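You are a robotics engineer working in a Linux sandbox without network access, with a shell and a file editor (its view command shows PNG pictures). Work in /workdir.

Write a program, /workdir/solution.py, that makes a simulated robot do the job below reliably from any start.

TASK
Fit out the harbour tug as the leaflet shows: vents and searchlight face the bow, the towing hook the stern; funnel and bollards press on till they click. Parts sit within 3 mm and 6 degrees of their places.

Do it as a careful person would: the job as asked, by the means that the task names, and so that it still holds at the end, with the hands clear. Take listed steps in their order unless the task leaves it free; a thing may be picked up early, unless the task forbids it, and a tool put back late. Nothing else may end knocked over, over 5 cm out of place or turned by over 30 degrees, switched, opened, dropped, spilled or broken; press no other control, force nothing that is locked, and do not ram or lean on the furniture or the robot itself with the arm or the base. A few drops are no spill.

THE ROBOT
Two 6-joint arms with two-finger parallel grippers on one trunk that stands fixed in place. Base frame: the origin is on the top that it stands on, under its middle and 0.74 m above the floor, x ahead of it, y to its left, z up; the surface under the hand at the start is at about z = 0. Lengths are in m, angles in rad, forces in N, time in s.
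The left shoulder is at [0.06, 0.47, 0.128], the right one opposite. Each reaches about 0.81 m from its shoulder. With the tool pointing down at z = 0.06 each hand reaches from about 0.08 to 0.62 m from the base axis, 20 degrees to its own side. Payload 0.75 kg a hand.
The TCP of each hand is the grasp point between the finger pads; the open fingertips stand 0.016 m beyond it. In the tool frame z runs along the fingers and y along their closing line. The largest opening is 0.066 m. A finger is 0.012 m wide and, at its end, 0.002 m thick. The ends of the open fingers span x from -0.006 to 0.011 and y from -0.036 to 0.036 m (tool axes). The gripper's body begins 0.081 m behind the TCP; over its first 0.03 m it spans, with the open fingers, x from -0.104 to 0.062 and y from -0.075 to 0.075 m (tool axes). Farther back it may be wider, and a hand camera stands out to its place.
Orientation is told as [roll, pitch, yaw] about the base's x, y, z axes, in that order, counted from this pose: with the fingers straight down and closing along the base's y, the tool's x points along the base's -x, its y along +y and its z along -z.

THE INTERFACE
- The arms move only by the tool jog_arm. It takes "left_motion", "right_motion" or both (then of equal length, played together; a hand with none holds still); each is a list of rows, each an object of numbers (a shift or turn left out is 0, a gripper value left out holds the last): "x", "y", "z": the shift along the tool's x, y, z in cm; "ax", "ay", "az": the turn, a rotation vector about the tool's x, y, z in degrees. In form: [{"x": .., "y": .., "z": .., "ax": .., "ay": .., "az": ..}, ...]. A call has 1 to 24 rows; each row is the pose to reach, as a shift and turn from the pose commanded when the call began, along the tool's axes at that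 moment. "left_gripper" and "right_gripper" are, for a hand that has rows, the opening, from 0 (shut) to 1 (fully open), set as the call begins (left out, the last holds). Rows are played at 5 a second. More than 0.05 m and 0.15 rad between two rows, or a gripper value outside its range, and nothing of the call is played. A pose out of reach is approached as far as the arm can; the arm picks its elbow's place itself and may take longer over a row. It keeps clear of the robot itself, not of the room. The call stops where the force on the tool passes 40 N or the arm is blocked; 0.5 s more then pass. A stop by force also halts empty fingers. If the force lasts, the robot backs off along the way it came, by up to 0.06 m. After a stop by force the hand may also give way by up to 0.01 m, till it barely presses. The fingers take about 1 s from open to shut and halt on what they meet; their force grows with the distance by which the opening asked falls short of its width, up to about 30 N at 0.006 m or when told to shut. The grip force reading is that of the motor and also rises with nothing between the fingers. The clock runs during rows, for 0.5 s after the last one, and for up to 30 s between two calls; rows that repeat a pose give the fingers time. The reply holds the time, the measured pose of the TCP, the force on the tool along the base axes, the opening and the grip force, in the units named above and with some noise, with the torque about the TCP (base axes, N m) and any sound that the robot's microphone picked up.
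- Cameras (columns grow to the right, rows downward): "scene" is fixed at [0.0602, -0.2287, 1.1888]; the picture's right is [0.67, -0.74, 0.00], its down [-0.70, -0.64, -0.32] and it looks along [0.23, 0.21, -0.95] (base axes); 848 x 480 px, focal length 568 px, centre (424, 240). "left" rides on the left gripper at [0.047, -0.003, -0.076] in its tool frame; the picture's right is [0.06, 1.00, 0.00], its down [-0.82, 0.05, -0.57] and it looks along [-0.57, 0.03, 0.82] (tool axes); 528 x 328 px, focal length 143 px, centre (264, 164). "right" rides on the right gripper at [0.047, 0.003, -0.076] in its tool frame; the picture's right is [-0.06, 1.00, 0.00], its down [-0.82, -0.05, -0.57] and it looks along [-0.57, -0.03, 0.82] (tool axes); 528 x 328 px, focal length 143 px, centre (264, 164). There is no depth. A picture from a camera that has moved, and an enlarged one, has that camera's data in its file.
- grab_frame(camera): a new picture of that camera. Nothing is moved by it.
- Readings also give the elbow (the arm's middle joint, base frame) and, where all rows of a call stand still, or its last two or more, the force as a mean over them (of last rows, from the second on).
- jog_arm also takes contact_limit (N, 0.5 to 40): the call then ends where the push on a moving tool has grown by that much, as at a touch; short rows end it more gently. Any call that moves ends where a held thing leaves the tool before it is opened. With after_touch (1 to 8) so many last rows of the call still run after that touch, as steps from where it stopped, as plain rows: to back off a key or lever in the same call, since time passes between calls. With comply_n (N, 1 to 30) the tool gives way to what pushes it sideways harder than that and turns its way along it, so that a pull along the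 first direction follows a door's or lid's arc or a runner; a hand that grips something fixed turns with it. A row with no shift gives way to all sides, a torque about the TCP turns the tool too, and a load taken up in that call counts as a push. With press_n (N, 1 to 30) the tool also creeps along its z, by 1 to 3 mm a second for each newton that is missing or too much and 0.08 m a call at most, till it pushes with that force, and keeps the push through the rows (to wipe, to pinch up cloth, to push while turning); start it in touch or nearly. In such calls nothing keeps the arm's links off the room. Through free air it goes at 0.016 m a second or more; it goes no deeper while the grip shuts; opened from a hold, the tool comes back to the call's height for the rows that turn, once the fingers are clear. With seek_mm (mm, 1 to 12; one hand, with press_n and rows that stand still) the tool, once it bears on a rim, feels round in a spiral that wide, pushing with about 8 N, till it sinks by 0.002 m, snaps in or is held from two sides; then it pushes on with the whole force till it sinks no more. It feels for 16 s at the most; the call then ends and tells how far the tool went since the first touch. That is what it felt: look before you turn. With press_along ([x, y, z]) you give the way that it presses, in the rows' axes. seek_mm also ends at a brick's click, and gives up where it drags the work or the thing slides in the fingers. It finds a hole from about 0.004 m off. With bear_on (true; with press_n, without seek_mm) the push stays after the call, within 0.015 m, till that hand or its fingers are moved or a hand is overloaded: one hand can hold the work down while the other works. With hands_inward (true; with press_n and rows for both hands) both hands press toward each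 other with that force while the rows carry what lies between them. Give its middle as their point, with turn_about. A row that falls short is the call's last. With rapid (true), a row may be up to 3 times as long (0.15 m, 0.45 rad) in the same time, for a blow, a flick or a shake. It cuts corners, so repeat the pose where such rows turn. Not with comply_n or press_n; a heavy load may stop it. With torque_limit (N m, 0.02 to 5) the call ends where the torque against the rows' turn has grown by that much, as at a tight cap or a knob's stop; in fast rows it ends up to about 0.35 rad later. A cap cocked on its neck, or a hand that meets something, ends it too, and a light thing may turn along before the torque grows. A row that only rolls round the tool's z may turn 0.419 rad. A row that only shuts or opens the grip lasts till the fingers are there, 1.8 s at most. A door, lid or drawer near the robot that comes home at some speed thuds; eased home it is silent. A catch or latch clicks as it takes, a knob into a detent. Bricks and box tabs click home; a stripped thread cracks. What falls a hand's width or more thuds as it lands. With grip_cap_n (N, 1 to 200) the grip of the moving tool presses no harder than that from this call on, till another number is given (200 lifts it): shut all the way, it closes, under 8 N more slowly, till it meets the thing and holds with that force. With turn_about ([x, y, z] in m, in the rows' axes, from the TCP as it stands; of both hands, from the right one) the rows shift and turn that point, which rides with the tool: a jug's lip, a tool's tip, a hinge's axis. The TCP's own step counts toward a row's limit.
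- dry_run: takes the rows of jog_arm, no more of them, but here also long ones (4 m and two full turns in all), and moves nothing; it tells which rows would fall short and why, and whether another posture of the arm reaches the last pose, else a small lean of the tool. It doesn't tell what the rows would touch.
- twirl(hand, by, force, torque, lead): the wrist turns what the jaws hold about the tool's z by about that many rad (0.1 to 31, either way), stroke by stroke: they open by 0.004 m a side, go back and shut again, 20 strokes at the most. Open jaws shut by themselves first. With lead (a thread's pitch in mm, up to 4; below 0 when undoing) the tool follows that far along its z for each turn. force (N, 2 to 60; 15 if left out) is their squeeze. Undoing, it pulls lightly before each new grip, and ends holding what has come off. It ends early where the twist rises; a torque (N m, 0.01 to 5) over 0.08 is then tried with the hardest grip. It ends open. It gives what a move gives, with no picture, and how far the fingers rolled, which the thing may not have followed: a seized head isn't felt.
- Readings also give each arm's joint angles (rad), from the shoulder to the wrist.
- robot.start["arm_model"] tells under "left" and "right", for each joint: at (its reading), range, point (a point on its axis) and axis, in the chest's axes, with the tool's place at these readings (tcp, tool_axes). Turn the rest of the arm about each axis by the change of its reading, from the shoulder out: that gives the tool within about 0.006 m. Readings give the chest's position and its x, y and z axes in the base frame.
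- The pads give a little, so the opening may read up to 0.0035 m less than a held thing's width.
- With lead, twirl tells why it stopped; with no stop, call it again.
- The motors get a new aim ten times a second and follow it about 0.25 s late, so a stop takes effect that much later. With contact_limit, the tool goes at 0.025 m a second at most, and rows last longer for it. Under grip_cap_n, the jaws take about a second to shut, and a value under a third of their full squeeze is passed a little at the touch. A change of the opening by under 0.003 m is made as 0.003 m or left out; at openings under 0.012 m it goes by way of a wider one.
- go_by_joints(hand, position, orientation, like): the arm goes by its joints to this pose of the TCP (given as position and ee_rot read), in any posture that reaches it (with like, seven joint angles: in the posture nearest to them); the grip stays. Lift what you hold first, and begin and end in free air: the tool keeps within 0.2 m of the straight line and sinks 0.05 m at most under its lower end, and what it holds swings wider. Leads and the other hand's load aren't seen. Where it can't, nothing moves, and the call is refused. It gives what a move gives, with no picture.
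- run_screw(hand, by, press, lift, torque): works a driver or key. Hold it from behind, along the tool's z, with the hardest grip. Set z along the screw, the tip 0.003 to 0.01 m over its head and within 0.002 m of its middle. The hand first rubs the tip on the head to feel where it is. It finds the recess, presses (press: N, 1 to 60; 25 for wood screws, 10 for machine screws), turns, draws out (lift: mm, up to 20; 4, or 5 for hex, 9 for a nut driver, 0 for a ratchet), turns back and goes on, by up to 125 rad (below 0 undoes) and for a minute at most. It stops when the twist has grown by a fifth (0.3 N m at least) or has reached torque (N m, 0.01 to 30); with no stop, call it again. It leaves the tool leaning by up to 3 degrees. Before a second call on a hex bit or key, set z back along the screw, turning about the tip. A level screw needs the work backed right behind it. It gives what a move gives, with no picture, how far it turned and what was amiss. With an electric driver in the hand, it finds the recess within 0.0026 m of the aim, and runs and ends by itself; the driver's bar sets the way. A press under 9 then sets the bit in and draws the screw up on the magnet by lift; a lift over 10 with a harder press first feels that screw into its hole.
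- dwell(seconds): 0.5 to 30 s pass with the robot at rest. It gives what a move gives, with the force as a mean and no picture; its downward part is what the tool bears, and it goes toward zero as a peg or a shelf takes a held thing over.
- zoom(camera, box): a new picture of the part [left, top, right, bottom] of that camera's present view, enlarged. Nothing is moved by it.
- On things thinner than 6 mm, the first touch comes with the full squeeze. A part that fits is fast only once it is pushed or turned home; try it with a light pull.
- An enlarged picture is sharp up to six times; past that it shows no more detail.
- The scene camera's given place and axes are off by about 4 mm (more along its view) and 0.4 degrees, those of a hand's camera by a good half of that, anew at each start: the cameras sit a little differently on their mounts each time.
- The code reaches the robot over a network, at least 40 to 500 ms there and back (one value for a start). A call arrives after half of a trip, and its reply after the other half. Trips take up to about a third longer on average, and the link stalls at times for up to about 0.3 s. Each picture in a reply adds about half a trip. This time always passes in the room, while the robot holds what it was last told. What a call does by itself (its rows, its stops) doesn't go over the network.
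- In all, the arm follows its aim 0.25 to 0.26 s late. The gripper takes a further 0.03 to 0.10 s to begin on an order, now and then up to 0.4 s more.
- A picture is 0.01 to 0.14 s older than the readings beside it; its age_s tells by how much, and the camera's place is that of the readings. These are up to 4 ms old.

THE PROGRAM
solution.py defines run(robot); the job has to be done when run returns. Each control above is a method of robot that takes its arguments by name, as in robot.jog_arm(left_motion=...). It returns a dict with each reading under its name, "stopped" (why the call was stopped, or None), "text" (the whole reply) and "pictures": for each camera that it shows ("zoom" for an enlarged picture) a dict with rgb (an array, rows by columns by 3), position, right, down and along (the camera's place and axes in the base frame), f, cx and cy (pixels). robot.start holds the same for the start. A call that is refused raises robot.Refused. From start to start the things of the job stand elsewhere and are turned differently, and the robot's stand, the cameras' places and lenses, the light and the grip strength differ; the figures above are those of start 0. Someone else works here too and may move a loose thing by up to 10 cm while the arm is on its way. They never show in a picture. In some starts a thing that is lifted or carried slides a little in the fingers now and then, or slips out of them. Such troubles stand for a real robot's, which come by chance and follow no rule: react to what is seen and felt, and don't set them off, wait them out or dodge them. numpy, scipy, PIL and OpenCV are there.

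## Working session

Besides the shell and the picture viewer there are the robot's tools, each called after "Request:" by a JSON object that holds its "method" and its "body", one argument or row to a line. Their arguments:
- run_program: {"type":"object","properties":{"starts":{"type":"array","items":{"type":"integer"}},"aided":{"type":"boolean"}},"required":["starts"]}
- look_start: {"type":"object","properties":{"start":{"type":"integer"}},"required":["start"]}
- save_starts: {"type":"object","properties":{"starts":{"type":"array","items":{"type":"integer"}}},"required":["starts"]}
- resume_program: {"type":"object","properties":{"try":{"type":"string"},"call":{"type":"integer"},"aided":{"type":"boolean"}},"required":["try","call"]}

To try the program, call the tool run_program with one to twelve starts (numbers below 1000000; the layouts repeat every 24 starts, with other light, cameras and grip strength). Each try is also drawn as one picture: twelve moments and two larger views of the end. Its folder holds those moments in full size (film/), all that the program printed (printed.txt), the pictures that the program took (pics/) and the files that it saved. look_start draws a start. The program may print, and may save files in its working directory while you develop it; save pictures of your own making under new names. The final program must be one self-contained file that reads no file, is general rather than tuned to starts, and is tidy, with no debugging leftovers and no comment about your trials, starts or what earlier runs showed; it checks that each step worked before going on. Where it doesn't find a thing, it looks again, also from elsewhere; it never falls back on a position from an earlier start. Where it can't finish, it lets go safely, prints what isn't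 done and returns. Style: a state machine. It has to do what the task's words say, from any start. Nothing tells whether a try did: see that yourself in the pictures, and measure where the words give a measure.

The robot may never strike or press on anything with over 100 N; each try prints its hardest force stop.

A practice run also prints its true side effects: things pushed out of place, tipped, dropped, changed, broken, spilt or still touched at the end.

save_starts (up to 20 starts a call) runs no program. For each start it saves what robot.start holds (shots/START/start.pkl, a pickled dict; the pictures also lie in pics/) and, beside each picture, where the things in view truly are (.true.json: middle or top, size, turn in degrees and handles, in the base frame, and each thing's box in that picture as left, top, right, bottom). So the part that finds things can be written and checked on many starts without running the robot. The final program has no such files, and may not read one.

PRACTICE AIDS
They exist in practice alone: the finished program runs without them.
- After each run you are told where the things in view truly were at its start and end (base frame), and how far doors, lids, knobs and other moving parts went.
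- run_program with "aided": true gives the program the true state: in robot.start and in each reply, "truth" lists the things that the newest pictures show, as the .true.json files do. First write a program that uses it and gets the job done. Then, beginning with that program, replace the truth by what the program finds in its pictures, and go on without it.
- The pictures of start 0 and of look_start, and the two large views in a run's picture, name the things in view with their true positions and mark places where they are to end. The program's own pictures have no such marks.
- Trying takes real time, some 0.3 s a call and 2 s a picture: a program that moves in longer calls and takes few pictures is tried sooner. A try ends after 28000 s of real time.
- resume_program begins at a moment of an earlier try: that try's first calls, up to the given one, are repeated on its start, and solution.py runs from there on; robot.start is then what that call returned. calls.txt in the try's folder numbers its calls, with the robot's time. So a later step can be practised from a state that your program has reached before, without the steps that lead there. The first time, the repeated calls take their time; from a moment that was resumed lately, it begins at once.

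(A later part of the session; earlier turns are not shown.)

```bash
cd /workdir && cat src/j_plan.py
```

```text
# ---------------------------------------------------------------- choosing grasps

LEAST_ROOM = -1.5 * MM
SPARE_OPENINGS = np.array([14, 9, 5.5]) * MM
PAD = frame([PAD_MIDDLE * MM, 0, 12 * MM])
# Where room is short the hand may stand askew to a part, which then turns in line with the pads as they close.
SKEW_ANGLES = np.array([(roll, twist) for roll in (0, 8, -8, 16, -16, 24, -24) for twist in (0, 14, -14, 28, -28)]) * DEG
SKEWS = PAD @ frames(np.zeros(3), spin(0, SKEW_ANGLES[:, 0]) @ spin(2, SKEW_ANGLES[:, 1])) @ inverse(PAD)
SKEW_COSTS = np.abs(SKEW_ANGLES) @ [9.0, 4.0] + np.maximum(np.abs(SKEW_ANGLES) - 20 * DEG, 0) @ [12.0, 12.0]
STAGING_COST, EASY_COST, HARD_COST = 3.0, 3.0, 8.5


def strain(arm, tools):
    """How awkward tool poses are for an arm; infinite where it can't take them."""
    higher = tools.copy()
    higher[..., 2, 3] += 0.035
    slack = np.minimum(arm.chain.solve(tools)[1], arm.chain.solve(higher)[1])
    lean = np.arccos(np.clip(-tools[..., 2, 2], -1, 1))
    lowest = (tools[..., 2, :3] @ HAND_CORNERS.T).min(-1) + tools[..., 2, 3]
    reach = np.linalg.norm(tools[..., :2, 3] - arm.chain.base[:2, 3], axis=-1)
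    cost = 0.6 * lean + 2 * lean ** 2 + 8 * np.maximum(0.25 - slack, 0) + 10 * np.maximum(reach - 0.56, 0)
    for failed in arm.shunned:
        near = np.linalg.norm(tools[..., :3, 3] - failed[:3, 3], axis=-1) < 0.025
        cost = cost + 2.5 * near * np.exp(8 * ((tools[..., :3, :3] * failed[:3, :3]).sum((-1, -2)) - 3))
    return np.where((slack > 0.02) & (lean < 95 * DEG) & (lowest > 0.008), cost, np.inf)


def tightness(room):
    return (np.maximum(6 * MM - room, 0) / (3 * MM)) ** 2


def girth(model, T):
    """The opening at which the finger blades just clear a part that has the pose T in the tool frame."""
    x, y, z = apply(T, model.points).T / MM
    back = FINGERTIP - z
    between = (back > -1) & (back < 35) & (np.abs(x - PAD_MIDDLE + 0.08 * back) < 6 + 0.28 * back)
    return 2 * (np.abs(y) - 0.1 * np.maximum(back, 0))[between].max(initial=0) * MM


class Access:
    """How a hand gets at a part: the tool's pose, the opening, and shifts that lead away empty and loaded."""

    def __init__(self, arm, tool, grip, opening, empty, loaded, cost):
        self.arm, self.tool, self.grip, self.opening = arm, tool, grip, opening
        self.empty, self.loaded, self.cost = empty, loaded, cost


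class Stance:
    """A pose in which a part is to be taken or left; it is seated if it fits into something there."""

    def __init__(self, room, kind, pose, seated=False, askew=False):
        self.room, self.kind, self.pose, self.seated, self.known = room, kind, pose, seated, {}
        self.skews, self.weight = len(SKEWS) if askew else 1, 1.5 if seated else 1.0

    def own_room(self, tools, opening, pose=None):
        points = carried(inverse(self.pose if pose is None else pose) @ tools, hand_at(opening))
        return (self.kind.model.cover.distance(points, 0.02).reshape(len(tools), -1) - 0.5 * HAND_ROOM).min(1)

    def reachable(self, arm, tool, shifts):
        tools = frames(tool[:3, 3] + shifts, tool[:3, :3])
        postures, slack = arm.chain.solve(tools)
        return tools, np.where(slack > 0, self.room.for_links(arm, postures), -1)

    def leads_out(self, arm, tool, opening, load=None):
        """Whether the arm can rise into free air from a tool pose."""
        q = arm.chain.solve(tool)[0]
        return any(True for _ in Router(self.room, arm, [q], opening, load, 0.006).ways_up(q, 0.25))

    def way_empty(self, arm, tool, opening):
        """The least room on the way that frees the open hand, and its shift."""
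        best = (LEAST_ROOM, None)
        for way in (-tool[:3, 2], UP, unit(UP - tool[:3, 2]))[:3 if tool[2, 2] > -0.99 else 1]:
            for length in (0.045, 0.03, 0.07, 0.1, 0.13):
                tools, links = self.reachable(arm, tool, np.outer(np.linspace(0, length, 9)[1:], way))
                own = self.own_room(tools, opening)
                room = min(links.min(), self.room.for_hand(tools, opening).min(), own.min() + 3 * MM)
                if room <= best[0] and length < 0.04:
                    break
                if room > best[0] and own[-1] > 0.009 and self.leads_out(arm, tools[-1], opening):
                    best = (room, length * way)
                    break
            if best[0] > 5 * MM:
                break
        return best

    def way_loaded(self, arm, tool, grip, width):
        """The shifts that lift the part clear, sideways first if it lies under or hard by something."""
        sideways = [[reach * rot_z(turn)[:, 0] + 3 * MM * UP] for reach in (0.012, 0.025, 0.045)
                    for turn in np.arange(8) * np.pi / 4]
        held = tool @ grip
        start = self.room.for_load(held[None], self.kind.model, floor=False)[0]
        for first in [[]] + sideways * (not self.seated):
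            corners = [0 * UP] + first + [sum(first) + (self.kind.entry * self.seated + 0.025) * UP]
            shifts = np.concatenate([np.linspace(a, b, 5)[1:] for a, b in zip(corners, corners[1:])])
            rooms = self.room.for_load(frames(held[:3, 3] + shifts, held[:3, :3]), self.kind.model, floor=False)
            if not self.seated and (rooms < np.minimum(start - 0.5 * MM + 0.1 * np.linalg.norm(shifts, axis=1), 3 * MM)).any():
                continue
            tools, links = self.reachable(arm, tool, shifts)
            if min(links.min(), self.room.for_hand(tools, width).min()) > LEAST_ROOM and self.leads_out(
                    arm, tools[-1], width, (self.kind.model, grip)):
                return corners[1:]
        return None

    def access(self, arm, tool, grip, width):
        """The best way for a hand to get at the part from a tool pose, to hold it with a grip, or None."""
        least = max(girth(self.kind.model, inverse(tool) @ self.pose), width)
        if not arm.load and (least > FULL_OPENING - 4 * MM or self.own_room(np.eye(4)[None], width + 3.2 * MM, grip)[0] < 0):
            return None
        openings, best, loaded = np.unique(np.clip(least + SPARE_OPENINGS, 0.013, FULL_OPENING))[::-1], None, None
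        for opening in openings:
            cost = (openings[0] - opening) / (8 * MM)
            room = self.room.for_hand(tool[None], opening)[0]
            if room < LEAST_ROOM or best and best.cost <= cost + tightness(room):
                continue
            on_the_way, empty = self.way_empty(arm, tool, opening)
            loaded = loaded or empty is not None and self.way_loaded(arm, tool, grip, width)
            if loaded is None:
                return None
            cost += tightness(min(room, on_the_way)) + 1.5 * (len(loaded or ()) > 1)
            if empty is not None and (not best or cost < best.cost):
                best = Access(arm, tool, grip, opening, empty, loaded, cost)
        return best

    def best_access(self, arm, tools, grips, width, extras=0.0, bounds=None):
        """The best access from any of some tool poses, which have extra costs and are known to cost their bounds."""
        costs, best = strain(arm, tools) + extras, None
        bounds = costs if bounds is None else bounds
        for k in np.argsort(bounds)[:min(np.isfinite(bounds).sum(), 10)]:
            if best and best.cost <= bounds[k] + 0.3:
                break
            access = self.access(arm, tools[k], grips[k], width)
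            if access:
                access.cost += costs[k]
                best = access if not best or access.cost < best.cost else best
        return best

    def access_with(self, arm, grip, width):
        """The best access for a part that is held already."""
        tools = self.pose @ self.kind.equals @ inverse(grip)
        return self.best_access(arm, tools, [grip] * len(tools), width)

    def bounds(self, arm):
        """The least that each grasp can cost at each skew, by a rough check."""
        if arm not in self.known:
            tools = self.pose @ self.kind.grasps[:, None] @ SKEWS[:self.skews]
            costs = strain(arm, tools) + SKEW_COSTS[:self.skews]
            costs[self.seated & (self.kind.costs >= MAKESHIFT)] = np.inf
            near = np.isfinite(costs)
            openings = np.broadcast_to(self.kind.widths[:, None], near.shape)[near] + SPARE_OPENINGS[-1]
            rooms = self.room.roughly_for_hand(tools[near], np.minimum(openings, FULL_OPENING))
            costs[near] += np.where(rooms > LEAST_ROOM, tightness(rooms), np.inf)
            self.known[arm] = costs
        return self.known[arm]

    def family_bounds(self, arm):
        """For each grasp that heads a family, the least that any grasp in it can cost."""
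        bounds = np.full(len(self.kind.grasps), np.inf)
        np.minimum.at(bounds, self.kind.families, self.weight * self.bounds(arm).min(1))
        return bounds

    def family_access(self, arm, family):
        if (arm, family) not in self.known:
            members = self.kind.families == family
            grasps = self.kind.grasps[members]
            self.known[arm, family] = self.best_access(
                arm, (self.pose @ grasps[:, None] @ SKEWS[:self.skews]).reshape(-1, 4, 4),
                np.repeat(np.linalg.inv(grasps), self.skews, 0), self.kind.widths[family],
                np.tile(SKEW_COSTS[:self.skews], len(grasps)), self.bounds(arm)[members].ravel())
        return self.known[arm, family]


class Move:
    """One pick and place with a grasp of a certain family."""

    def __init__(self, thing, target, family, take, leave):
        self.thing, self.target, self.take, self.leave = thing, target, take, leave
        self.arm, self.width = take.arm, thing.kind.widths[family]
        self.cost = thing.kind.costs[family] + take.cost + target.weight * leave.cost


def by_cost(arms, stances, most):
    """Arms and families of grasps, in the order of the least that they can cost at all of some stances."""
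    bounds = np.array([sum(stance.family_bounds(arm) for stance in stances) + stances[0].kind.costs for arm in arms])
    for index in np.argsort(bounds, axis=None)[:min(most, np.isfinite(bounds).sum())]:
        yield bounds.flat[index], arms[index // bounds.shape[1]], index % bounds.shape[1]


def best_move(arms, thing, source, target, limit=np.inf):
    """The cheapest move between two stances that costs less than the limit, or None."""
    best = None
    for bound, arm, family in by_cost(arms, (source, target), 80):
        if bound >= (best.cost - 0.3 if best else limit):
            break
        take = source.family_access(arm, family)
        leave = take and target.family_access(arm, family)
        move = leave and Move(thing, target, family, take, leave)
        if move and move.cost < (best.cost if best else limit):
            best = move
    return best


def workable(arms, stance, count):
    """Some arms and families of grasps that can get at a stance, with their costs, the cheapest first."""
    found = []
    for bound, arm, family in by_cost(arms, [stance], 120):
        if len(found) >= count and bound > min(entry[0] for entry in found) - 0.3:
            break
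        access = stance.family_access(arm, family)
        if access:
            found.append((access.cost + stance.kind.costs[family], arm, family))
    return sorted(found, key=lambda entry: entry[0])[:count]


def least_cost(arms, stance):
    return min((cost for cost, _, _ in workable(arms, stance, 1)), default=np.inf)


def source_of(arms, room, thing):
    """A part's stance where it is, with skewed grasps if no plain one is easy."""
    plain = Stance(room, thing.kind, thing.pose)
    return plain if least_cost(arms, plain) < EASY_COST else Stance(room, thing.kind, thing.pose, askew=True)


def free_places(site, thing, keep_clear):
    """Some places spread over the open table where a part could be left, and what speaks against each."""
    places = np.stack(np.meshgrid(np.arange(0.03, 0.53, 0.02), np.arange(-0.42, 0.43, 0.02), [0.0]), -1).reshape(-1, 3)
    hull, cover = site.hull()[:3, 3], Cover(site.solids([thing]) + list(keep_clear))
    places = places[(places[:, 0] < hull[0] + 0.05) | (np.abs(places[:, 1] - hull[1]) > 0.25)]
    radius = np.linalg.norm(thing.model.size[:2]) / 2
    spare = np.min([cover.distance(places + z * UP, radius + 0.08) for z in (0.012, 0.04, 0.07)], 0) - radius
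    costs = np.where(spare > 0.012, 25 * (0.08 - spare) + np.linalg.norm(places - thing.middle(), axis=1), np.inf)
    reach = np.linalg.norm([places - arm.chain.base[:3, 3] for arm in site.rig.arms.values()], axis=2).min(0)
    costs += 30 * np.maximum(reach - 0.47, 0)
    found = []
    while len(found) < 10 and np.isfinite(costs.min()):
        found.append((costs.min(), places[costs.argmin()]))
        costs[np.linalg.norm(places - found[-1][1], axis=1) < 0.09] = np.inf
    return found


def stages(site, thing, rest, stances, keep_clear):
    """Poses of a part in one rest on the open table, each with the least that moves to some stances can cost."""
    kind, places = thing.kind, free_places(site, thing, keep_clear)
    turns = spin(2, np.arange(12) * np.pi / 6 / (kind.turns if abs(rest[2, 2]) > 0.99 else 1))
    poses = np.array([frame(place, turn) @ rest for _, place in places for turn in turns]).reshape(-1, 4, 4)
    tools = rest @ kind.grasps
    clear = (tools[:, 2, 2] < 0.1) & (Room([]).roughly_for_hand(tools, kind.widths + SPARE_OPENINGS[-1]) > LEAST_ROOM)
    least = np.full((len(stances), len(poses)), np.inf)
    for arm in site.rig.arms.values():
        bounds = np.array([stance.family_bounds(arm) + kind.costs for stance in stances])[:, kind.families]
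        useful = clear & np.isfinite(bounds).any(0)
        strains = strain(arm, poses[:, None] @ kind.grasps[useful])
        least = np.minimum(least, (bounds[:, None, useful] + strains).min(2, initial=np.inf))
    costs = least.sum(0) + np.repeat([cost for cost, _ in places], len(turns))
    return [(cost, pose) for cost, pose in zip(costs, poses) if cost < np.inf]


def move_by_stages(site, thing, source, target, limit=np.inf, keep_clear=()):
    """The first of two moves that take a part to its target by way of the table, and their cost together."""
    kind, arms, best = thing.kind, list(site.rig.arms.values()), None
    rests = [rest for rest in kind.rests if rest[2, 2] > (-0.2 if thing.fallen() or kind.clicks else 0.9)]
    found = [entry for rest in rests for entry in stages(site, thing, rest, (source, target), keep_clear)]
    tried = []
    for bound, pose in sorted(found, key=lambda entry: entry[0]):
        if len(tried) > (5 if best else 15) or bound > limit + 0.5:
            break
        if sum(gap(pose, other)[0] < 0.03 for other in tried) < 3:
            tried.append(pose)
            second = best_move(arms, thing, Stance(target.room, kind, pose), target, limit)
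            first = second and best_move(arms, thing, source, Stance(source.room, kind, pose), limit - second.cost)
            if first:
                best, limit = first, first.cost + second.cost
    return best, limit


def move_aside(site, thing, source, keep_clear=()):
    """A move that takes a part to a free place, as upright as it can be turned."""
    for rest in sorted(thing.kind.rests, key=lambda rest: -rest[2, 2]):
        for _, pose in sorted(stages(site, thing, rest, [source], keep_clear), key=lambda entry: entry[0])[:24:4]:
            move = best_move(list(site.rig.arms.values()), thing, source, Stance(source.room, thing.kind, pose))
            if move:
                return move
    return None


def plan(site, kind):
    """The next move that brings a part of a kind toward a slot, what it costs to get there, and the slot."""
    arms, best = list(site.rig.arms.values()), (None, np.inf, None)
    sources = {thing: source_of(arms, Room(site.solids([thing])), thing) for thing in site.loose(kind)}
    room = Room(site.solids(list(sources)))
    targets = {slot: Stance(room, kind, site.place_of(slot), True) for slot in site.slots_for(kind)}
    pairs = [(thing, slot, (sources[thing], targets[slot])) for thing in sources for slot in targets]
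    pairs.sort(key=lambda pair: min((bound for bound, _, _ in by_cost(arms, pair[2], 1)), default=np.inf))
    for thing, slot, (source, target) in pairs:
        move = best_move(arms, thing, source, target, best[1] - 0.3)
        best = (move, move.cost, slot) if move else best
    for thing, slot, (source, target) in pairs:
        staging = STAGING_COST * (1 + thing.moves)
        if best[1] < staging + 4 * kind.clicks or best[0] and not best[0].target.seated:
            break
        move, cost = move_by_stages(site, thing, source, target, best[1] - staging)
        best = (move, cost + staging, slot) if move else best
    return best


def fetch(site, thing, keep_clear=()):
    """A move that takes a part to where it will be easy to fit from."""
    slot = site.slots_for(thing.kind)[-1]
    source = source_of(list(site.rig.arms.values()), Room(site.solids([thing])), thing)
    target = Stance(Room(site.solids([thing], slot)), thing.kind, site.place_of(slot), True)
    return move_by_stages(site, thing, source, target, np.inf, keep_clear)[0] or move_aside(site, thing, source, keep_clear)


def make_room(site, thing):
    """A move that takes away a loose part which keeps the hand from another, if that helps much."""
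    arms, others = list(site.rig.arms.values()), [other for other in site.loose() if other is not thing]
    alone = source_of(arms, Room(site.solids(site.loose())), thing)
    now = least_cost(arms, source_of(arms, Room(site.solids([thing])), thing))
    for cost, arm, family in workable(arms, alone, 4):
        take = alone.family_access(arm, family)
        tools = frames(take.tool[:3, 3] + np.linspace(0 * UP, take.empty, 6), take.tool[:3, :3])
        rooms = [Room(other.model.placed(other.pose)).for_hand(tools, take.opening, floor=False).min() for other in others]
        swept_out = [(solid, tool) for tool in tools[::5] for solid in HAND_BODY + finger_solids(take.opening)]
        for k in np.argsort(rooms) if cost < now - STAGING_COST else ():
            move = rooms[k] < 5 * MM and fetch(site, others[k], swept_out)
            if move and move.take.cost < now:
                return move
    return None


def forestall(site, thing):
    """A move that is needed now because the parts fitted meanwhile would keep the hand from a part, or None."""
    arms, slot = list(site.rig.arms.values()), site.slots_for(thing.kind)[-1]
    gone = [other for other in site.loose() if site.slots_for(other.kind)[-1].step < slot.step] + [thing]
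    later = least_cost(arms, source_of(arms, Room(site.solids(gone, slot)), thing))
    if later < EASY_COST + 1:
        return None
    now = least_cost(arms, source_of(arms, Room(site.solids([thing])), thing))
    alone = least_cost(arms, source_of(arms, Room(site.solids(site.loose())), thing))
    move = alone < later - STAGING_COST and (make_room(site, thing) or now < later - 1 and fetch(site, thing))
    return move or later > HARD_COST and (fetch(site, thing) or shove_aside(site, thing)) or None


def place_for_load(site, arm, width):
    """A stance on the open table, and its access, in which the part can be left that an arm holds; or None."""
    thing, room = arm.load, Room(site.solids())
    places, hanging = free_places(site, thing, ()), frame(axes=DOWNWARD) @ thing.grip
    lowest = min(apply(hanging, thing.model.points)[:, 2].min(), -(FINGERTIP + 2) * MM)
    for rest in sorted(thing.kind.rests, key=lambda rest: -rest[2, 2]) + [shifted(hanging, -lowest * UP)]:
        poses = np.array([frame(place, turn) @ rest for _, place in places for turn in spin(2, np.arange(12) * np.pi / 6)])
        strains = strain(arm, poses[:, None] @ thing.kind.equals @ inverse(thing.grip)).min(1)
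        costs = strains + np.repeat([cost for cost, _ in places], 12)
        for k in np.argsort(costs)[:min(8, (strains < 2 * EASY_COST).sum())]:
            stance = Stance(room, thing.kind, poses[k])
            access = stance.access_with(arm, thing.grip, width)
            if access:
                return stance, access
    return None


def way_back(site, move):
    """A stance, and its access, in which a held part goes back to where it was taken from."""
    take, grip = move.take, move.thing.grip
    return (Stance(Room(site.solids()), move.thing.kind, take.tool @ grip),
            Access(take.arm, take.tool, grip, take.opening, take.empty, take.loaded, take.cost))


def pointing(tips, leans):
    """Tool poses that bring the shut fingertips to a point, in many turns at each of some leans."""
    turns = np.arange(12) * np.pi / 6
    axes = np.array([rot_z(turn) @ rot_y(lean) @ rot_z(twist - turn) @ DOWNWARD
                     for lean in leans for turn in (turns[:1] if lean == 0 else turns) for twist in turns])
    return frames(tips - axes @ [PAD_MIDDLE * MM, 0, FINGERTIP * MM], axes)


def rough_cost(room, arm, tools, opening=0.0):
    """Roughly what it costs to hold the empty hand at each of some tool poses."""
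    costs = strain(arm, tools)
    near = np.isfinite(costs)
    rooms = room.roughly_for_hand(tools[near], np.full(near.sum(), opening))
    costs[near] += np.where(rooms > LEAST_ROOM, tightness(rooms), np.inf)
    return costs


def way_to_press(site, thing):
    """The best access for shut fingers to the top of a part that stands in its seat, or None."""
    top = apply(thing.pose, thing.kind.crown)
    tools, stance, found = pointing(top, (0, 0.12, 0.25)), Stance(Room(site.solids([thing])), thing.kind, thing.pose), []
    for arm in site.rig.arms.values():
        costs = rough_cost(stance.room, arm, tools) + np.linalg.norm(top - arm.chain.base[:3, 3]) * 4
        for k in np.argsort(costs)[:min(6, np.isfinite(costs).sum())]:
            room, empty = stance.way_empty(arm, shifted(tools[k], 6 * MM * UP), 0.0)
            if empty is not None:
                found.append(Access(arm, tools[k], None, 0.0, empty, None, costs[k] + tightness(room)))
    return min(found, key=lambda access: access.cost, default=None)


class Shove:
    """A slide of a part along the table by shut fingers, which follow the loaded shifts of their access."""

    def __init__(self, thing, take):
        self.thing, self.take, self.arm = thing, take, take.arm


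def shoves(site, thing, room):
    """The slides for which a part has room, each with how freely a hand can come down on where it ends."""
    least = min(room.for_load(thing.pose[None], thing.model, floor=False)[0] - MM, 3 * MM)
    for way in spin(2, np.arange(16) * np.pi / 8)[:, :, 0]:
        slides = np.outer(np.arange(1, 11) * 0.01, way)
        free = room.for_load(frames(thing.pose[:3, 3] + slides, thing.pose[:3, :3]), thing.model, floor=False) > least
        for slide in slides[np.cumprod(free & on_table(thing.middle() + 1.5 * slides)) > 0][3::3]:
            tools = pointing((thing.middle() + slide) * [1, 1, 0] + 0.008 * UP, (0, 0.3))
            costs = np.min([rough_cost(room, arm, tools, 0.05) for arm in site.rig.arms.values()], 0)
            yield slide, np.exp(-costs / EASY_COST).mean()


def shove_aside(site, thing):
    """A shove that takes a part to where it should be easier to get hold of, or None."""
    room, points, found = Room(site.solids([thing])), apply(thing.pose, thing.model.points), []
    low = points[points[:, 2] < 0.028]
    for slide, freedom in shoves(site, thing, room):
        way, middle = unit(slide), low.mean(0) * [1, 1, 0]
        tools = pointing(middle + (((low - middle) @ way).min() - 0.011) * way + 6 * MM * UP, (0, 0.25, 0.5, 0.75))
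        for arm in site.rig.arms.values() if freedom > 0 else ():
            costs = rough_cost(room, arm, tools) - np.log(freedom) * 2 - 1.5 * tools[:, :3, 2] @ way
            for k in np.argsort(costs)[:min(6, np.isfinite(costs).sum())]:
                path = frames(tools[k, :3, 3] + np.linspace(0, slide + 5 * MM * way, 6), tools[k, :3, :3])
                found.append((costs[k] + rough_cost(room, arm, path).max(), arm, path))
    stance = Stance(room, thing.kind, thing.pose)
    for cost, arm, path in sorted((entry for entry in found if entry[0] < np.inf), key=lambda entry: entry[0])[:40]:
        slide = path[-1, :3, 3] - path[0, :3, 3]
        if room.for_hand(path, 0.0).min() > LEAST_ROOM and stance.own_room(path[:1], 0.0)[0] > 2 * MM:
            first = stance.way_empty(arm, path[0], 0.0)[1]
            last = Stance(room, thing.kind, shifted(thing.pose, slide)).way_empty(arm, path[-1], 0.0)[1]
            if first is not None and last is not None:
                back = slide - 4 * MM * unit(slide)
                return Shove(thing, Access(arm, path[0], None, 0.0, first, [slide, back, back + last], cost))
    return None
```

```bash
cd /workdir && cat src/k_hand.py src/d_with_kit.py
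```

```text
# ---------------------------------------------------------------- handling a part

GENTLE_GRIP = 7


def in_tool(grip, shift, turn):
    """The covariance of a held part's pose from deviations (mm, degrees) along and about the axes at the pads."""
    carry = adjoint(inverse(grip) @ PAD)
    return carry @ spread(shift, turn) @ carry.T


def go(arm, target, pace=0.02, **options):
    stopped = arm.slide(target, pace, **options)
    if stopped:
        raise Trouble(stopped)


def ease_to(arm, target, within, tries):
    """Takes the tool straight to a pose, and corrects what it misses by along the base's axes."""
    for _ in range(tries):
        go(arm, target, 0.012)
        if (np.abs(arm.pose()[:3, 3] - target[:3, 3]) < np.array(within) * MM).all():
            break


def go_above(site, access, shift, opening=None):
    travel(site, access.arm, access.arm.chain.solve(shifted(access.tool, shift))[0], opening)


def back_off(site, arm):
    """Takes a hand that was stopped into free air by the roomiest way."""
    here, room, choices = arm.pose(), Room(site.solids()), []
    arm.adrift = False
    for way in (UP, unit(UP - here[:3, 2]), -here[:3, 2]):
        if arm.straight(here, shifted(here, 0.05 * way)) is not None:
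            tools = frames(here[:3, 3] + np.outer([0.01, 0.02, 0.035, 0.05], way), here[:3, :3])
            choices.append((room.for_hand(tools, arm.opening()).sum(), way))
    if choices and here[2, 3] < 0.28:
        arm.slide(shifted(here, 0.05 * max(choices, key=lambda choice: choice[0])[1]))
    arm.take_up()
    if arm.aim_guessed:
        park(site, arm)


def holds(arm, width):
    return abs(arm.opening() - width + 0.5 * MM) < max(4 * MM, 0.12 * width) and arm.opening() > 2.5 * MM


def is_empty(arm, width):
    return arm.opening() < max(min(width - 6 * MM, 0.5 * width), 2.5 * MM)


def grasp(access, thing, width):
    """Closes the fingers on a part; tells whether they hold it."""
    arm = access.arm
    if abs(arm.opening() - access.opening) > 1.5 * MM:
        arm.set_fingers(access.opening)
    go(arm, shifted(access.tool, 0.012 * unit(access.empty)))
    go(arm, access.tool, 0.012)
    short = arm.pose()[:3, 3] - access.tool[:3, 3]
    if short @ unit(access.empty) > 7 * MM:
        return False
    if (np.abs(short) > [1.5 * MM, 1.5 * MM, 1.2 * MM]).any():
        ease_to(arm, access.tool, (1.5, 1.5, 1.2), 2)
    for _ in range(2):
        if apply(arm.pose(), hand_at(access.opening))[:, 2].min() < 5 * MM and arm.pushes_down() > 8:
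            go(arm, shifted(arm.pose(), 1.5 * MM * UP))
    missed = to_twist(inverse(access.tool @ PAD) @ arm.pose() @ PAD) * [1, 0, 1, 0, 1, 0]
    arm.set_fingers(0.0, GENTLE_GRIP)
    arm.set_fingers(0.0)
    thing.grip = PAD @ inverse(from_twist(missed)) @ inverse(PAD) @ access.grip
    return holds(arm, width)


def study_grip(site, arm):
    """Finds in a picture how the part sits in the fingers; gives the fit, or None if it can't be made out."""
    thing = arm.load
    shot = site.rig.shoot(arm.side, apply(arm.pose() @ thing.grip, thing.model.box), 0.012)
    search, T, best = Search(site, shot, [thing]), shot.tool() @ thing.grip, None
    for margin, *doubt in ((0.0, (0.7, 0.4, 0.7), (1, 1.5, 1)), (0.04, (3, 0.6, 3), (2, 9, 2)), (0.1, (5, 1, 5), (6, 20, 6))):
        if not best or best.support < 0.55 or margin < 0.1:
            fit = search.judge(thing.kind, locate(thing.model, search.view, T, in_tool(thing.grip, *doubt), 3.0, 3000))
            fit.traced -= 50 * gap(T, fit.pose)[1]
            best = fit if not best or fit.support > best.support + margin and fit.traced > best.traced else best
    if best.support < 0.42:
        return None
    thing.grip = inverse(shot.tool()) @ best.pose
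    return best


def study_ground(site, arm, slot):
    """Where pictures show a slot to be, by the hull and by the part that bears the slot."""
    hull = site.learn_from_hull(site.rig.zoom(arm.side, np.array([264, 110]), 0.67))
    seen = np.eye(4) if hull is None else hull @ inverse(site.hull())
    if slot.bearer:
        bearer = slot.bearer.thing
        search, T = Search(site, site.rig.shoot(arm.side, bearer.corners(), 0.008), [bearer]), seen @ bearer.pose
        fit = search.judge(bearer.kind, locate(bearer.model, search.view, T, bearer.cov + search.shot.wobble(T), 3.0, 1500))
        if fit.support > 0.55 and fit.shown > 0.25 and gap(T, fit.pose)[0] < 2 * MM:
            return fit.pose @ slot.place
    return seen @ site.place_of(slot)


def bear_down(arm, target, force, pace=0.01, rest=0):
    """Lowers the tool toward a pose and pushes down with a force; tells how far above the pose it stays."""
    path = arm.straight(arm.pose(), target)
    if path is None:
        raise Trouble("the way leaves the arm's reach")
    stopped = arm.follow(np.r_[path, path[-1:]], pace, push=-force * UP, rest=rest)
    if stopped:
        raise Trouble(stopped)
    return arm.pose()[2, 3] - target[2, 3]


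def press_home(arm, slot, most):
    """Pushes straight down, harder each time, till a click is heard or the force reads as high as it may."""
    here, force = arm.pose(), 9
    while force < 34 and not slot.clicked and arm.pushes_down() < most:
        bear_down(arm, frame([*here[:2, 3], arm.pose()[2, 3] - 0.5 * MM], here[:3, :3]), force, 0.012, 2)
        force += 4 if arm.pushes_down() < 27 else 2


def rise_over(seat, pose, model):
    """How far the highest corner of a part's underside stands above its seat."""
    return apply(inverse(seat) @ pose, model.box[::2])[:, 2].max()


class Hunch:
    """Where, beside the place that the pictures gave, a seat may truly lie."""

    STEP, CATCH = 0.25 * MM, 1.1 * MM

    def __init__(self):
        self.offsets = np.stack(np.meshgrid(*[np.arange(-20, 21) * self.STEP] * 2, [0.0], indexing="ij"), -1)[:, :, 0]
        squares = (self.offsets ** 2).sum(-1)
        self.odds = np.exp(-0.5 * squares / (0.8 * MM) ** 2) + 0.04 * np.exp(-0.5 * squares / (2 * MM) ** 2)

    def best(self):
        return self.offsets.reshape(-1, 3)[cv2.GaussianBlur(self.odds, (0, 0), 0.7 * self.CATCH / self.STEP).argmax()]

    def rule_out(self, offset):
        self.odds *= 1 - 0.85 / (1 + (np.linalg.norm((self.offsets - offset)[..., :2], axis=-1) / self.CATCH) ** 6)


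def try_seat(site, arm, slot, seat, hunch, force):
    """Lowers the held part once where its seat most likely is; tells whether it went all the way down."""
    thing, entry = arm.load, arm.load.kind.entry
    tool = shifted(seat, hunch.best()) @ inverse(thing.grip)
    ease_to(arm, shifted(tool, (entry + 3.5 * MM) * UP), (0.6, 0.6, 1.5), 3)
    left = bear_down(arm, shifted(tool, max(0.3 * entry, entry - 6 * MM) * UP), 2.5)
    offset, sank = (arm.pose() @ thing.grip - seat)[:3, 3], left < min(0.7 * entry, 6 * MM) - 2.6 * MM
    if sank:
        here = arm.pose()
        bear_down(arm, frame([*here[:2, 3], tool[2, 3]], here[:3, :3]), force)
        study_grip(site, arm)
        if slot.clicked or rise_over(seat, arm.pose() @ thing.grip, thing.model) < min(0.45 * entry, 3.5 * MM):
            return True
    hunch.rule_out(offset)
    here = arm.pose()
    go(arm, shifted(here, (entry + 4 * MM - apply(inverse(seat) @ here @ thing.grip, thing.model.box)[:, 2].min()) * UP))
    return False


def misplacement(kind, seat, pose):
    """The shift and the angle by which a part is off its seat, allowing for its equal turns."""
    low = np.minimum(kind.model.centre, [np.inf, np.inf, 0.02])
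    shift = apply(pose, low) - apply(seat, low)
    if kind.turns == ROUND:
        return shift, np.arccos(min(seat[:3, 2] @ pose[:3, 2], 1))
    return shift, min(gap(seat @ equal, pose)[1] for equal in kind.equals)


def study_seated(site, shot, thing, seat):
    """Fits a part at its seat and about it; gives the better fit, and whether that has the part in its place."""
    search, kind, best = Search(site, shot, [thing]), thing.kind, None
    for rise, doubt in ((0.0, (0.5, 0.3, 0.5, 2.0)), (0.4 * kind.entry, (1.5, 0.4 * kind.entry / MM, 4.0, 4.0))):
        pose = shifted(seat, rise * UP)
        fit = search.judge(kind, locate(kind.model, search.view, pose, level_doubt(pose, *doubt) + shot.wobble(pose), 3.0, 2500))
        if not best or fit.support > best.support + (0.13 if best.support > 0.6 else 0.04) and fit.traced > best.traced:
            best = fit
    search.vote(thing, seat, level_doubt(seat, 1, 0.5, 1, 2))
    shift, turn = misplacement(kind, seat, best.pose)
    sight = unit(apply(seat, kind.model.centre) - shot.pose()[:3, 3])
    across, along = np.linalg.norm(np.cross(shift, sight)), abs(shift @ sight)
    near = across < np.clip(0.3 * kind.entry, 1.7 * MM, 2.4 * MM) and along < 3.5 * MM and turn < 5 * DEG
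    return best, best.support > 0.5 and near and thing.votes.argmax() == 0


def on_its_stud(kind, seat, pose):
    """Whether a part has entered its seat, so that a push can take it home."""
    shift, turn = misplacement(kind, seat, pose)
    return np.linalg.norm(shift[:2]) < 3 * MM and shift[2] < kind.entry - MM and turn < 12 * DEG


def seen_aslant(site, arm, thing):
    """Whether a hand's camera has a clear, slanting view of a part from where it is."""
    camera = Camera({**site.rig.wide[arm.side], "rgb": np.empty(site.rig.shapes[arm.side][::-1])}, site.rig.eye(arm.side),
                    site.solids([thing]) + [(solid, arm.pose()) for solid in finger_solids(arm.opening())])
    sight = thing.middle() - camera.pose[:3, 3]
    return (np.linalg.norm(sight) < 0.25 and unit(sight)[2] > -0.85 and unit(sight) @ camera.pose[:3, 2] > 0.75
            and camera.sees(thing.skin()).mean() > 0.7)

# ---------------------------------------------------------------- the parts' kinds and places

# Each colour as the logarithms of red and of blue over green and of its brightness, all against the table's grey.
COLOURS = {"black": (0.03, -0.02, -1.15), "blue": (-0.4, 0.47, -0.36), "brass": (0.3, -0.7, -0.55),
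           "brown": (0.45, -0.3, -0.7), "cream": (0.02, -0.11, 0.36), "fir": (-0.39, -0.31, -0.88),
           "green": (-0.5, -0.56, -0.58), "lead": (0.0, 0.02, -0.4), "maroon": (0.6, -0.1, -1.2),
           "ochre": (0.26, -0.51, -0.12), "pale": (0.01, -0.01, 0.16), "pine": (0.19, -0.35, -0.02),
           "red": (1.05, -0.08, -0.68), "rope": (0.1, -0.21, 0.02), "rust": (0.7, -0.44, -0.7),
           "steel": (0.03, -0.03, -0.29), "white": (0.01, -0.03, 0.33), "wood": (0.32, -0.38, -0.22),
           "yellow": (0.14, -1.05, -0.04)}
ROUND = 24
FINGERTIP, PAD_MIDDLE = 16.3, 3.4
# The cost of a pinch that is good enough to fetch a part out of a corner, but not to fit it.
MAKESHIFT = 5.0


def pinch(axis, width, places, cost=0.0, depth=4.0):
    """Places where the fingers can close along an axis, reaching past each by depth."""
    return [(np.array(place, float), np.eye(3)[axis] if np.isscalar(axis) else axis, width, cost, depth) for place in places]


def faces(length, width, heights, cost=0.0, x=0.0):
    """Pinches on the four sides of a block, at their middles and towards their ends."""
    pinches = []
    for axis, across, along in ((1, width, length), (0, length, width)):
        steps = [0.0] if along < 30 else np.linspace(7 - along / 2, along / 2 - 7, 3 if along < 60 else 5)
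        for step in steps if across < 60 else ():
            pinches += pinch(axis, across, [[x + step * axis, step * (1 - axis), z] for z in heights], cost + abs(step) / 20)
    return pinches


def shaft(diameter, heights, cost=0.0, depth=4.0, x=0.0):
    """Pinches all round an upright cylinder."""
    return [one for a in np.arange(ROUND // 2) * 2 * np.pi / ROUND
            for one in pinch(rot_z(a)[:, 0], diameter, [[x, 0, z] for z in heights], cost, depth)]


class Kind:
    """One kind of part: turns counts its equal turns about z, and it sinks by entry (mm) into its seat."""

    def __init__(self, name, model, turns, pinches, entry=8.0, clicks=False):
        self.name, self.model, self.turns, self.entry, self.clicks = name, model, turns, entry * MM, clicks
        self.equals = frames(np.zeros(3), spin(2, np.arange(turns) * 2 * np.pi / turns))
        self.facings = frames(np.zeros(3), spin(2, np.arange(max(4 // turns, 1)) * np.pi / 2))
        grasps, widths, costs = [], [], []
        for place, axis, width, cost, depth in pinches:
            for side in (axis, -axis):
                ahead = -UP if abs(side[2]) < 0.5 else np.eye(3)[0]
                axes = np.c_[np.cross(side, ahead), side, ahead] @ spin(1, np.arange(48) * np.pi / 24)
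                grasps.append(frames((place - axes @ [PAD_MIDDLE, 0, FINGERTIP - depth]) * MM, axes))
                widths.append(np.full(48, width * MM))
                costs.append(np.full(48, cost))
        self.grasps, self.widths, self.costs = map(np.concatenate, (grasps, widths, costs))
        self.crown = model.points[np.linalg.norm(model.points[:, :2], axis=1) < 3.5 * MM, 2].max() * UP
        self.families = self.find_families()
        self.rests = self.find_rests()
        self.usual = [rest for rest in self.rests if abs(rest[2, 2] - (not clicks)) < 0.1][:1]

    def find_families(self):
        """Numbers the grasps so that those which differ by an equal turn have the same number."""
        keys = [(grasps[:, :3] * [1, 1, 1, 50]).reshape(-1, 12) for grasps in (self.grasps, self.equals[-1] @ self.grasps)]
        distance, after = cKDTree(keys[0]).query(keys[1])
        families = np.arange(len(self.grasps))
        after = np.where(distance < 1e-3, after, families)
        for _ in range(self.turns):
            families = np.minimum(families, families[after])
        return families

    def find_rests(self):
        """The poses in which the part can lie on a level, with its middle over the origin, the steadiest first."""
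        points = np.concatenate([s.corners + s.radius * np.sign(s.corners - s.corners.mean(0)) for s in self.model.solids])
        points = points - self.model.points.mean(0)
        ups = -ConvexHull(points).equations[:, :3]
        found = []
        for up in ups[np.unique(ups.round(3), axis=0, return_index=True)[1]]:
            R = Rotation.align_vectors([UP], [up])[0].as_matrix()
            laid = points @ R.T
            foot = cv2.convexHull(np.float32(laid[laid[:, 2] < laid[:, 2].min() + 0.05 * MM, :2] / MM))
            found.append((cv2.pointPolygonTest(foot, (0, 0), True) * MM / -laid[:, 2].min(), R))
        rests = []
        for steadiness, R in sorted(found, key=lambda entry: -entry[0]):
            if steadiness > 0.08 and all((self.equals[:, :3, :3] @ R[2] @ rest[2, :3]).max() < 0.95 for rest in rests):
                lowest = min((s.corners @ R[2]).min() - s.radius for s in self.model.solids)
                rests.append(frame([*-(R @ self.model.centre)[:2], -lowest], R))
        return rests


class Slot:
    """A part's place (mm) on the hull, or on the part in another slot, and the leaflet's step that fills it."""

    def __init__(self, step, kind, place, bearer=None):
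        self.step, self.kind, self.place, self.bearer = step, kind, frame(np.array(place) * MM), bearer
        self.clear()

    def clear(self):
        self.thing, self.clicked, self.reviewed, self.presses = None, False, False, 0

    def wants_click(self):
        return self.kind.clicks and not self.clicked


def kit_slots():
    """The leaflet's steps; every part's x is to point to the bow."""
    motor = Kind("drive motor", drive_motor(), 2, pinch(1, 21, [[x, 0, 17.4] for x in (0, -9, 9)], depth=3.5)
                 + pinch(0, 30, [[0, 0, 19]], 1.0), entry=4)
    ballast = Kind("ballast weight", ballast_weight(), 2, faces(34, 26, (12, 16)) + pinch(2, 22, [[0, 0, 11]], 1.0), entry=4)
    battery = Kind("battery pack", battery_pack(), 2, faces(35, 19, (13, 18)) + pinch(2, 25.5, [[0, 0, 13]], 1.0), entry=4)
    receiver = Kind("radio receiver", radio_receiver(), 2, faces(28, 22, (11, 15)) + pinch(2, 22, [[0, 0, 11]], 1.0), entry=4)
    casing = Kind("engine casing", engine_casing(), 1, faces(92, 58, (24, 29)) + shaft(14, [41], 4.0, 3.5, 20)
                  + pinch(2, 36, [[x, 0, 18] for x in (0, 38, -38)], 3.0), entry=14)
    house = Kind("deckhouse", deckhouse(), 1, faces(92, 58, (26, 34)) + faces(24, 28, [46], 3.0, 16)
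                 + pinch(2, 42, [[x, y, 21] for x in (-8, 38) for y in (-20, 20)], 3.0), entry=14)
    bitt = Kind("bollard", bollard(), ROUND, shaft(12, [10], depth=3.0) + pinch(2, 22, [[0, 0, 11]], 1.0, 3.0), clicks=True)
    winch = Kind("anchor winch", anchor_winch(), 2, pinch(1, 28, [[0, 0, 19.5]]) + faces(22, 32, [6.5], 0.8))
    boat = Kind("lifeboat", lifeboat(), 2, pinch(1, 25.3, [[0, 0, 20.5]], depth=7.0) + pinch(0, 36, [[0, 0, 5.5]], 2.0)
                + pinch(2, 26, [[0, 0, 13]], 3.0) + pinch(0, 56, [[0, 0, 22]], MAKESHIFT))
    post = Kind("towing post", towing_post(), 1, pinch(1, 14, [[0, 0, z] for z in (13, 20)]) + pinch(0, 14, [[0, 0, 8]], 1.0)
                + pinch(2, 28, [[0, 0, 14]], 3.0))
    vent = Kind("cowl vent", cowl_vent(), 1, faces(13, 13, [7.5]) + shaft(9.4, [19], 1.0))
    stack = Kind("funnel", funnel(), ROUND, shaft(32, [34, 46], depth=6.0), entry=10, clicks=True)
    bridge = Kind("wheelhouse", wheelhouse(), 2, faces(44, 46, (17, 25)) + faces(24, 28, [37.5], 4.0))
    roof = Kind("wheelhouse roof", wheelhouse_roof(), 2, faces(50, 54, [6]) + faces(6, 6, [16], 4.0)
                + pinch(2, 11, [[x, y, 5.5] for x, y in ((18, 0), (-18, 0), (0, 20), (0, -20))], 3.0), entry=5)
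    lamp = Kind("searchlight", searchlight(), 1, pinch(1, 15, [[0, 0, 19.5]]) + pinch(0, 15.7, [[0, 0, 19.5]], 0.3)
                + faces(13, 13, [7], 0.3))
    pole = Kind("mast", mast(), 2, shaft(6.8, [56]) + shaft(6.5, [70], 0.3) + shaft(6.3, [84], 1.0) + faces(18, 18, [9]))
    bays = ((motor, -71.5), (ballast, -29.5), (battery, 29.5), (receiver, 71.5))
    slots = [Slot(2, kind, [x, 0, BAY_FLOOR]) for kind, x in bays]
    aft, fore = Slot(3, casing, [-50.5, 0, BAY_FLOOR]), Slot(3, house, [50.5, 0, BAY_FLOOR])
    slots += [aft, fore] + [Slot(4, bitt, [x, side * y, DECK]) for x, y in ((-157, 37), (130, 40)) for side in (1, -1)]
    slots += [Slot(5, kind, [x, 0, DECK]) for kind, x in ((winch, 163), (boat, -167), (post, -111))]
    slots += [Slot(6, vent, [-24, y, 36], aft) for y in (18, -18)] + [Slot(6, stack, [20, 0, 36], aft)]
    cabin = Slot(7, bridge, [16, 0, 42], fore)
    top = Slot(8, roof, [0, 0, 34], cabin)
    return slots + [cabin, top, Slot(9, lamp, [0, 0, 11], top), Slot(9, pole, [118, 0, DECK])]
```

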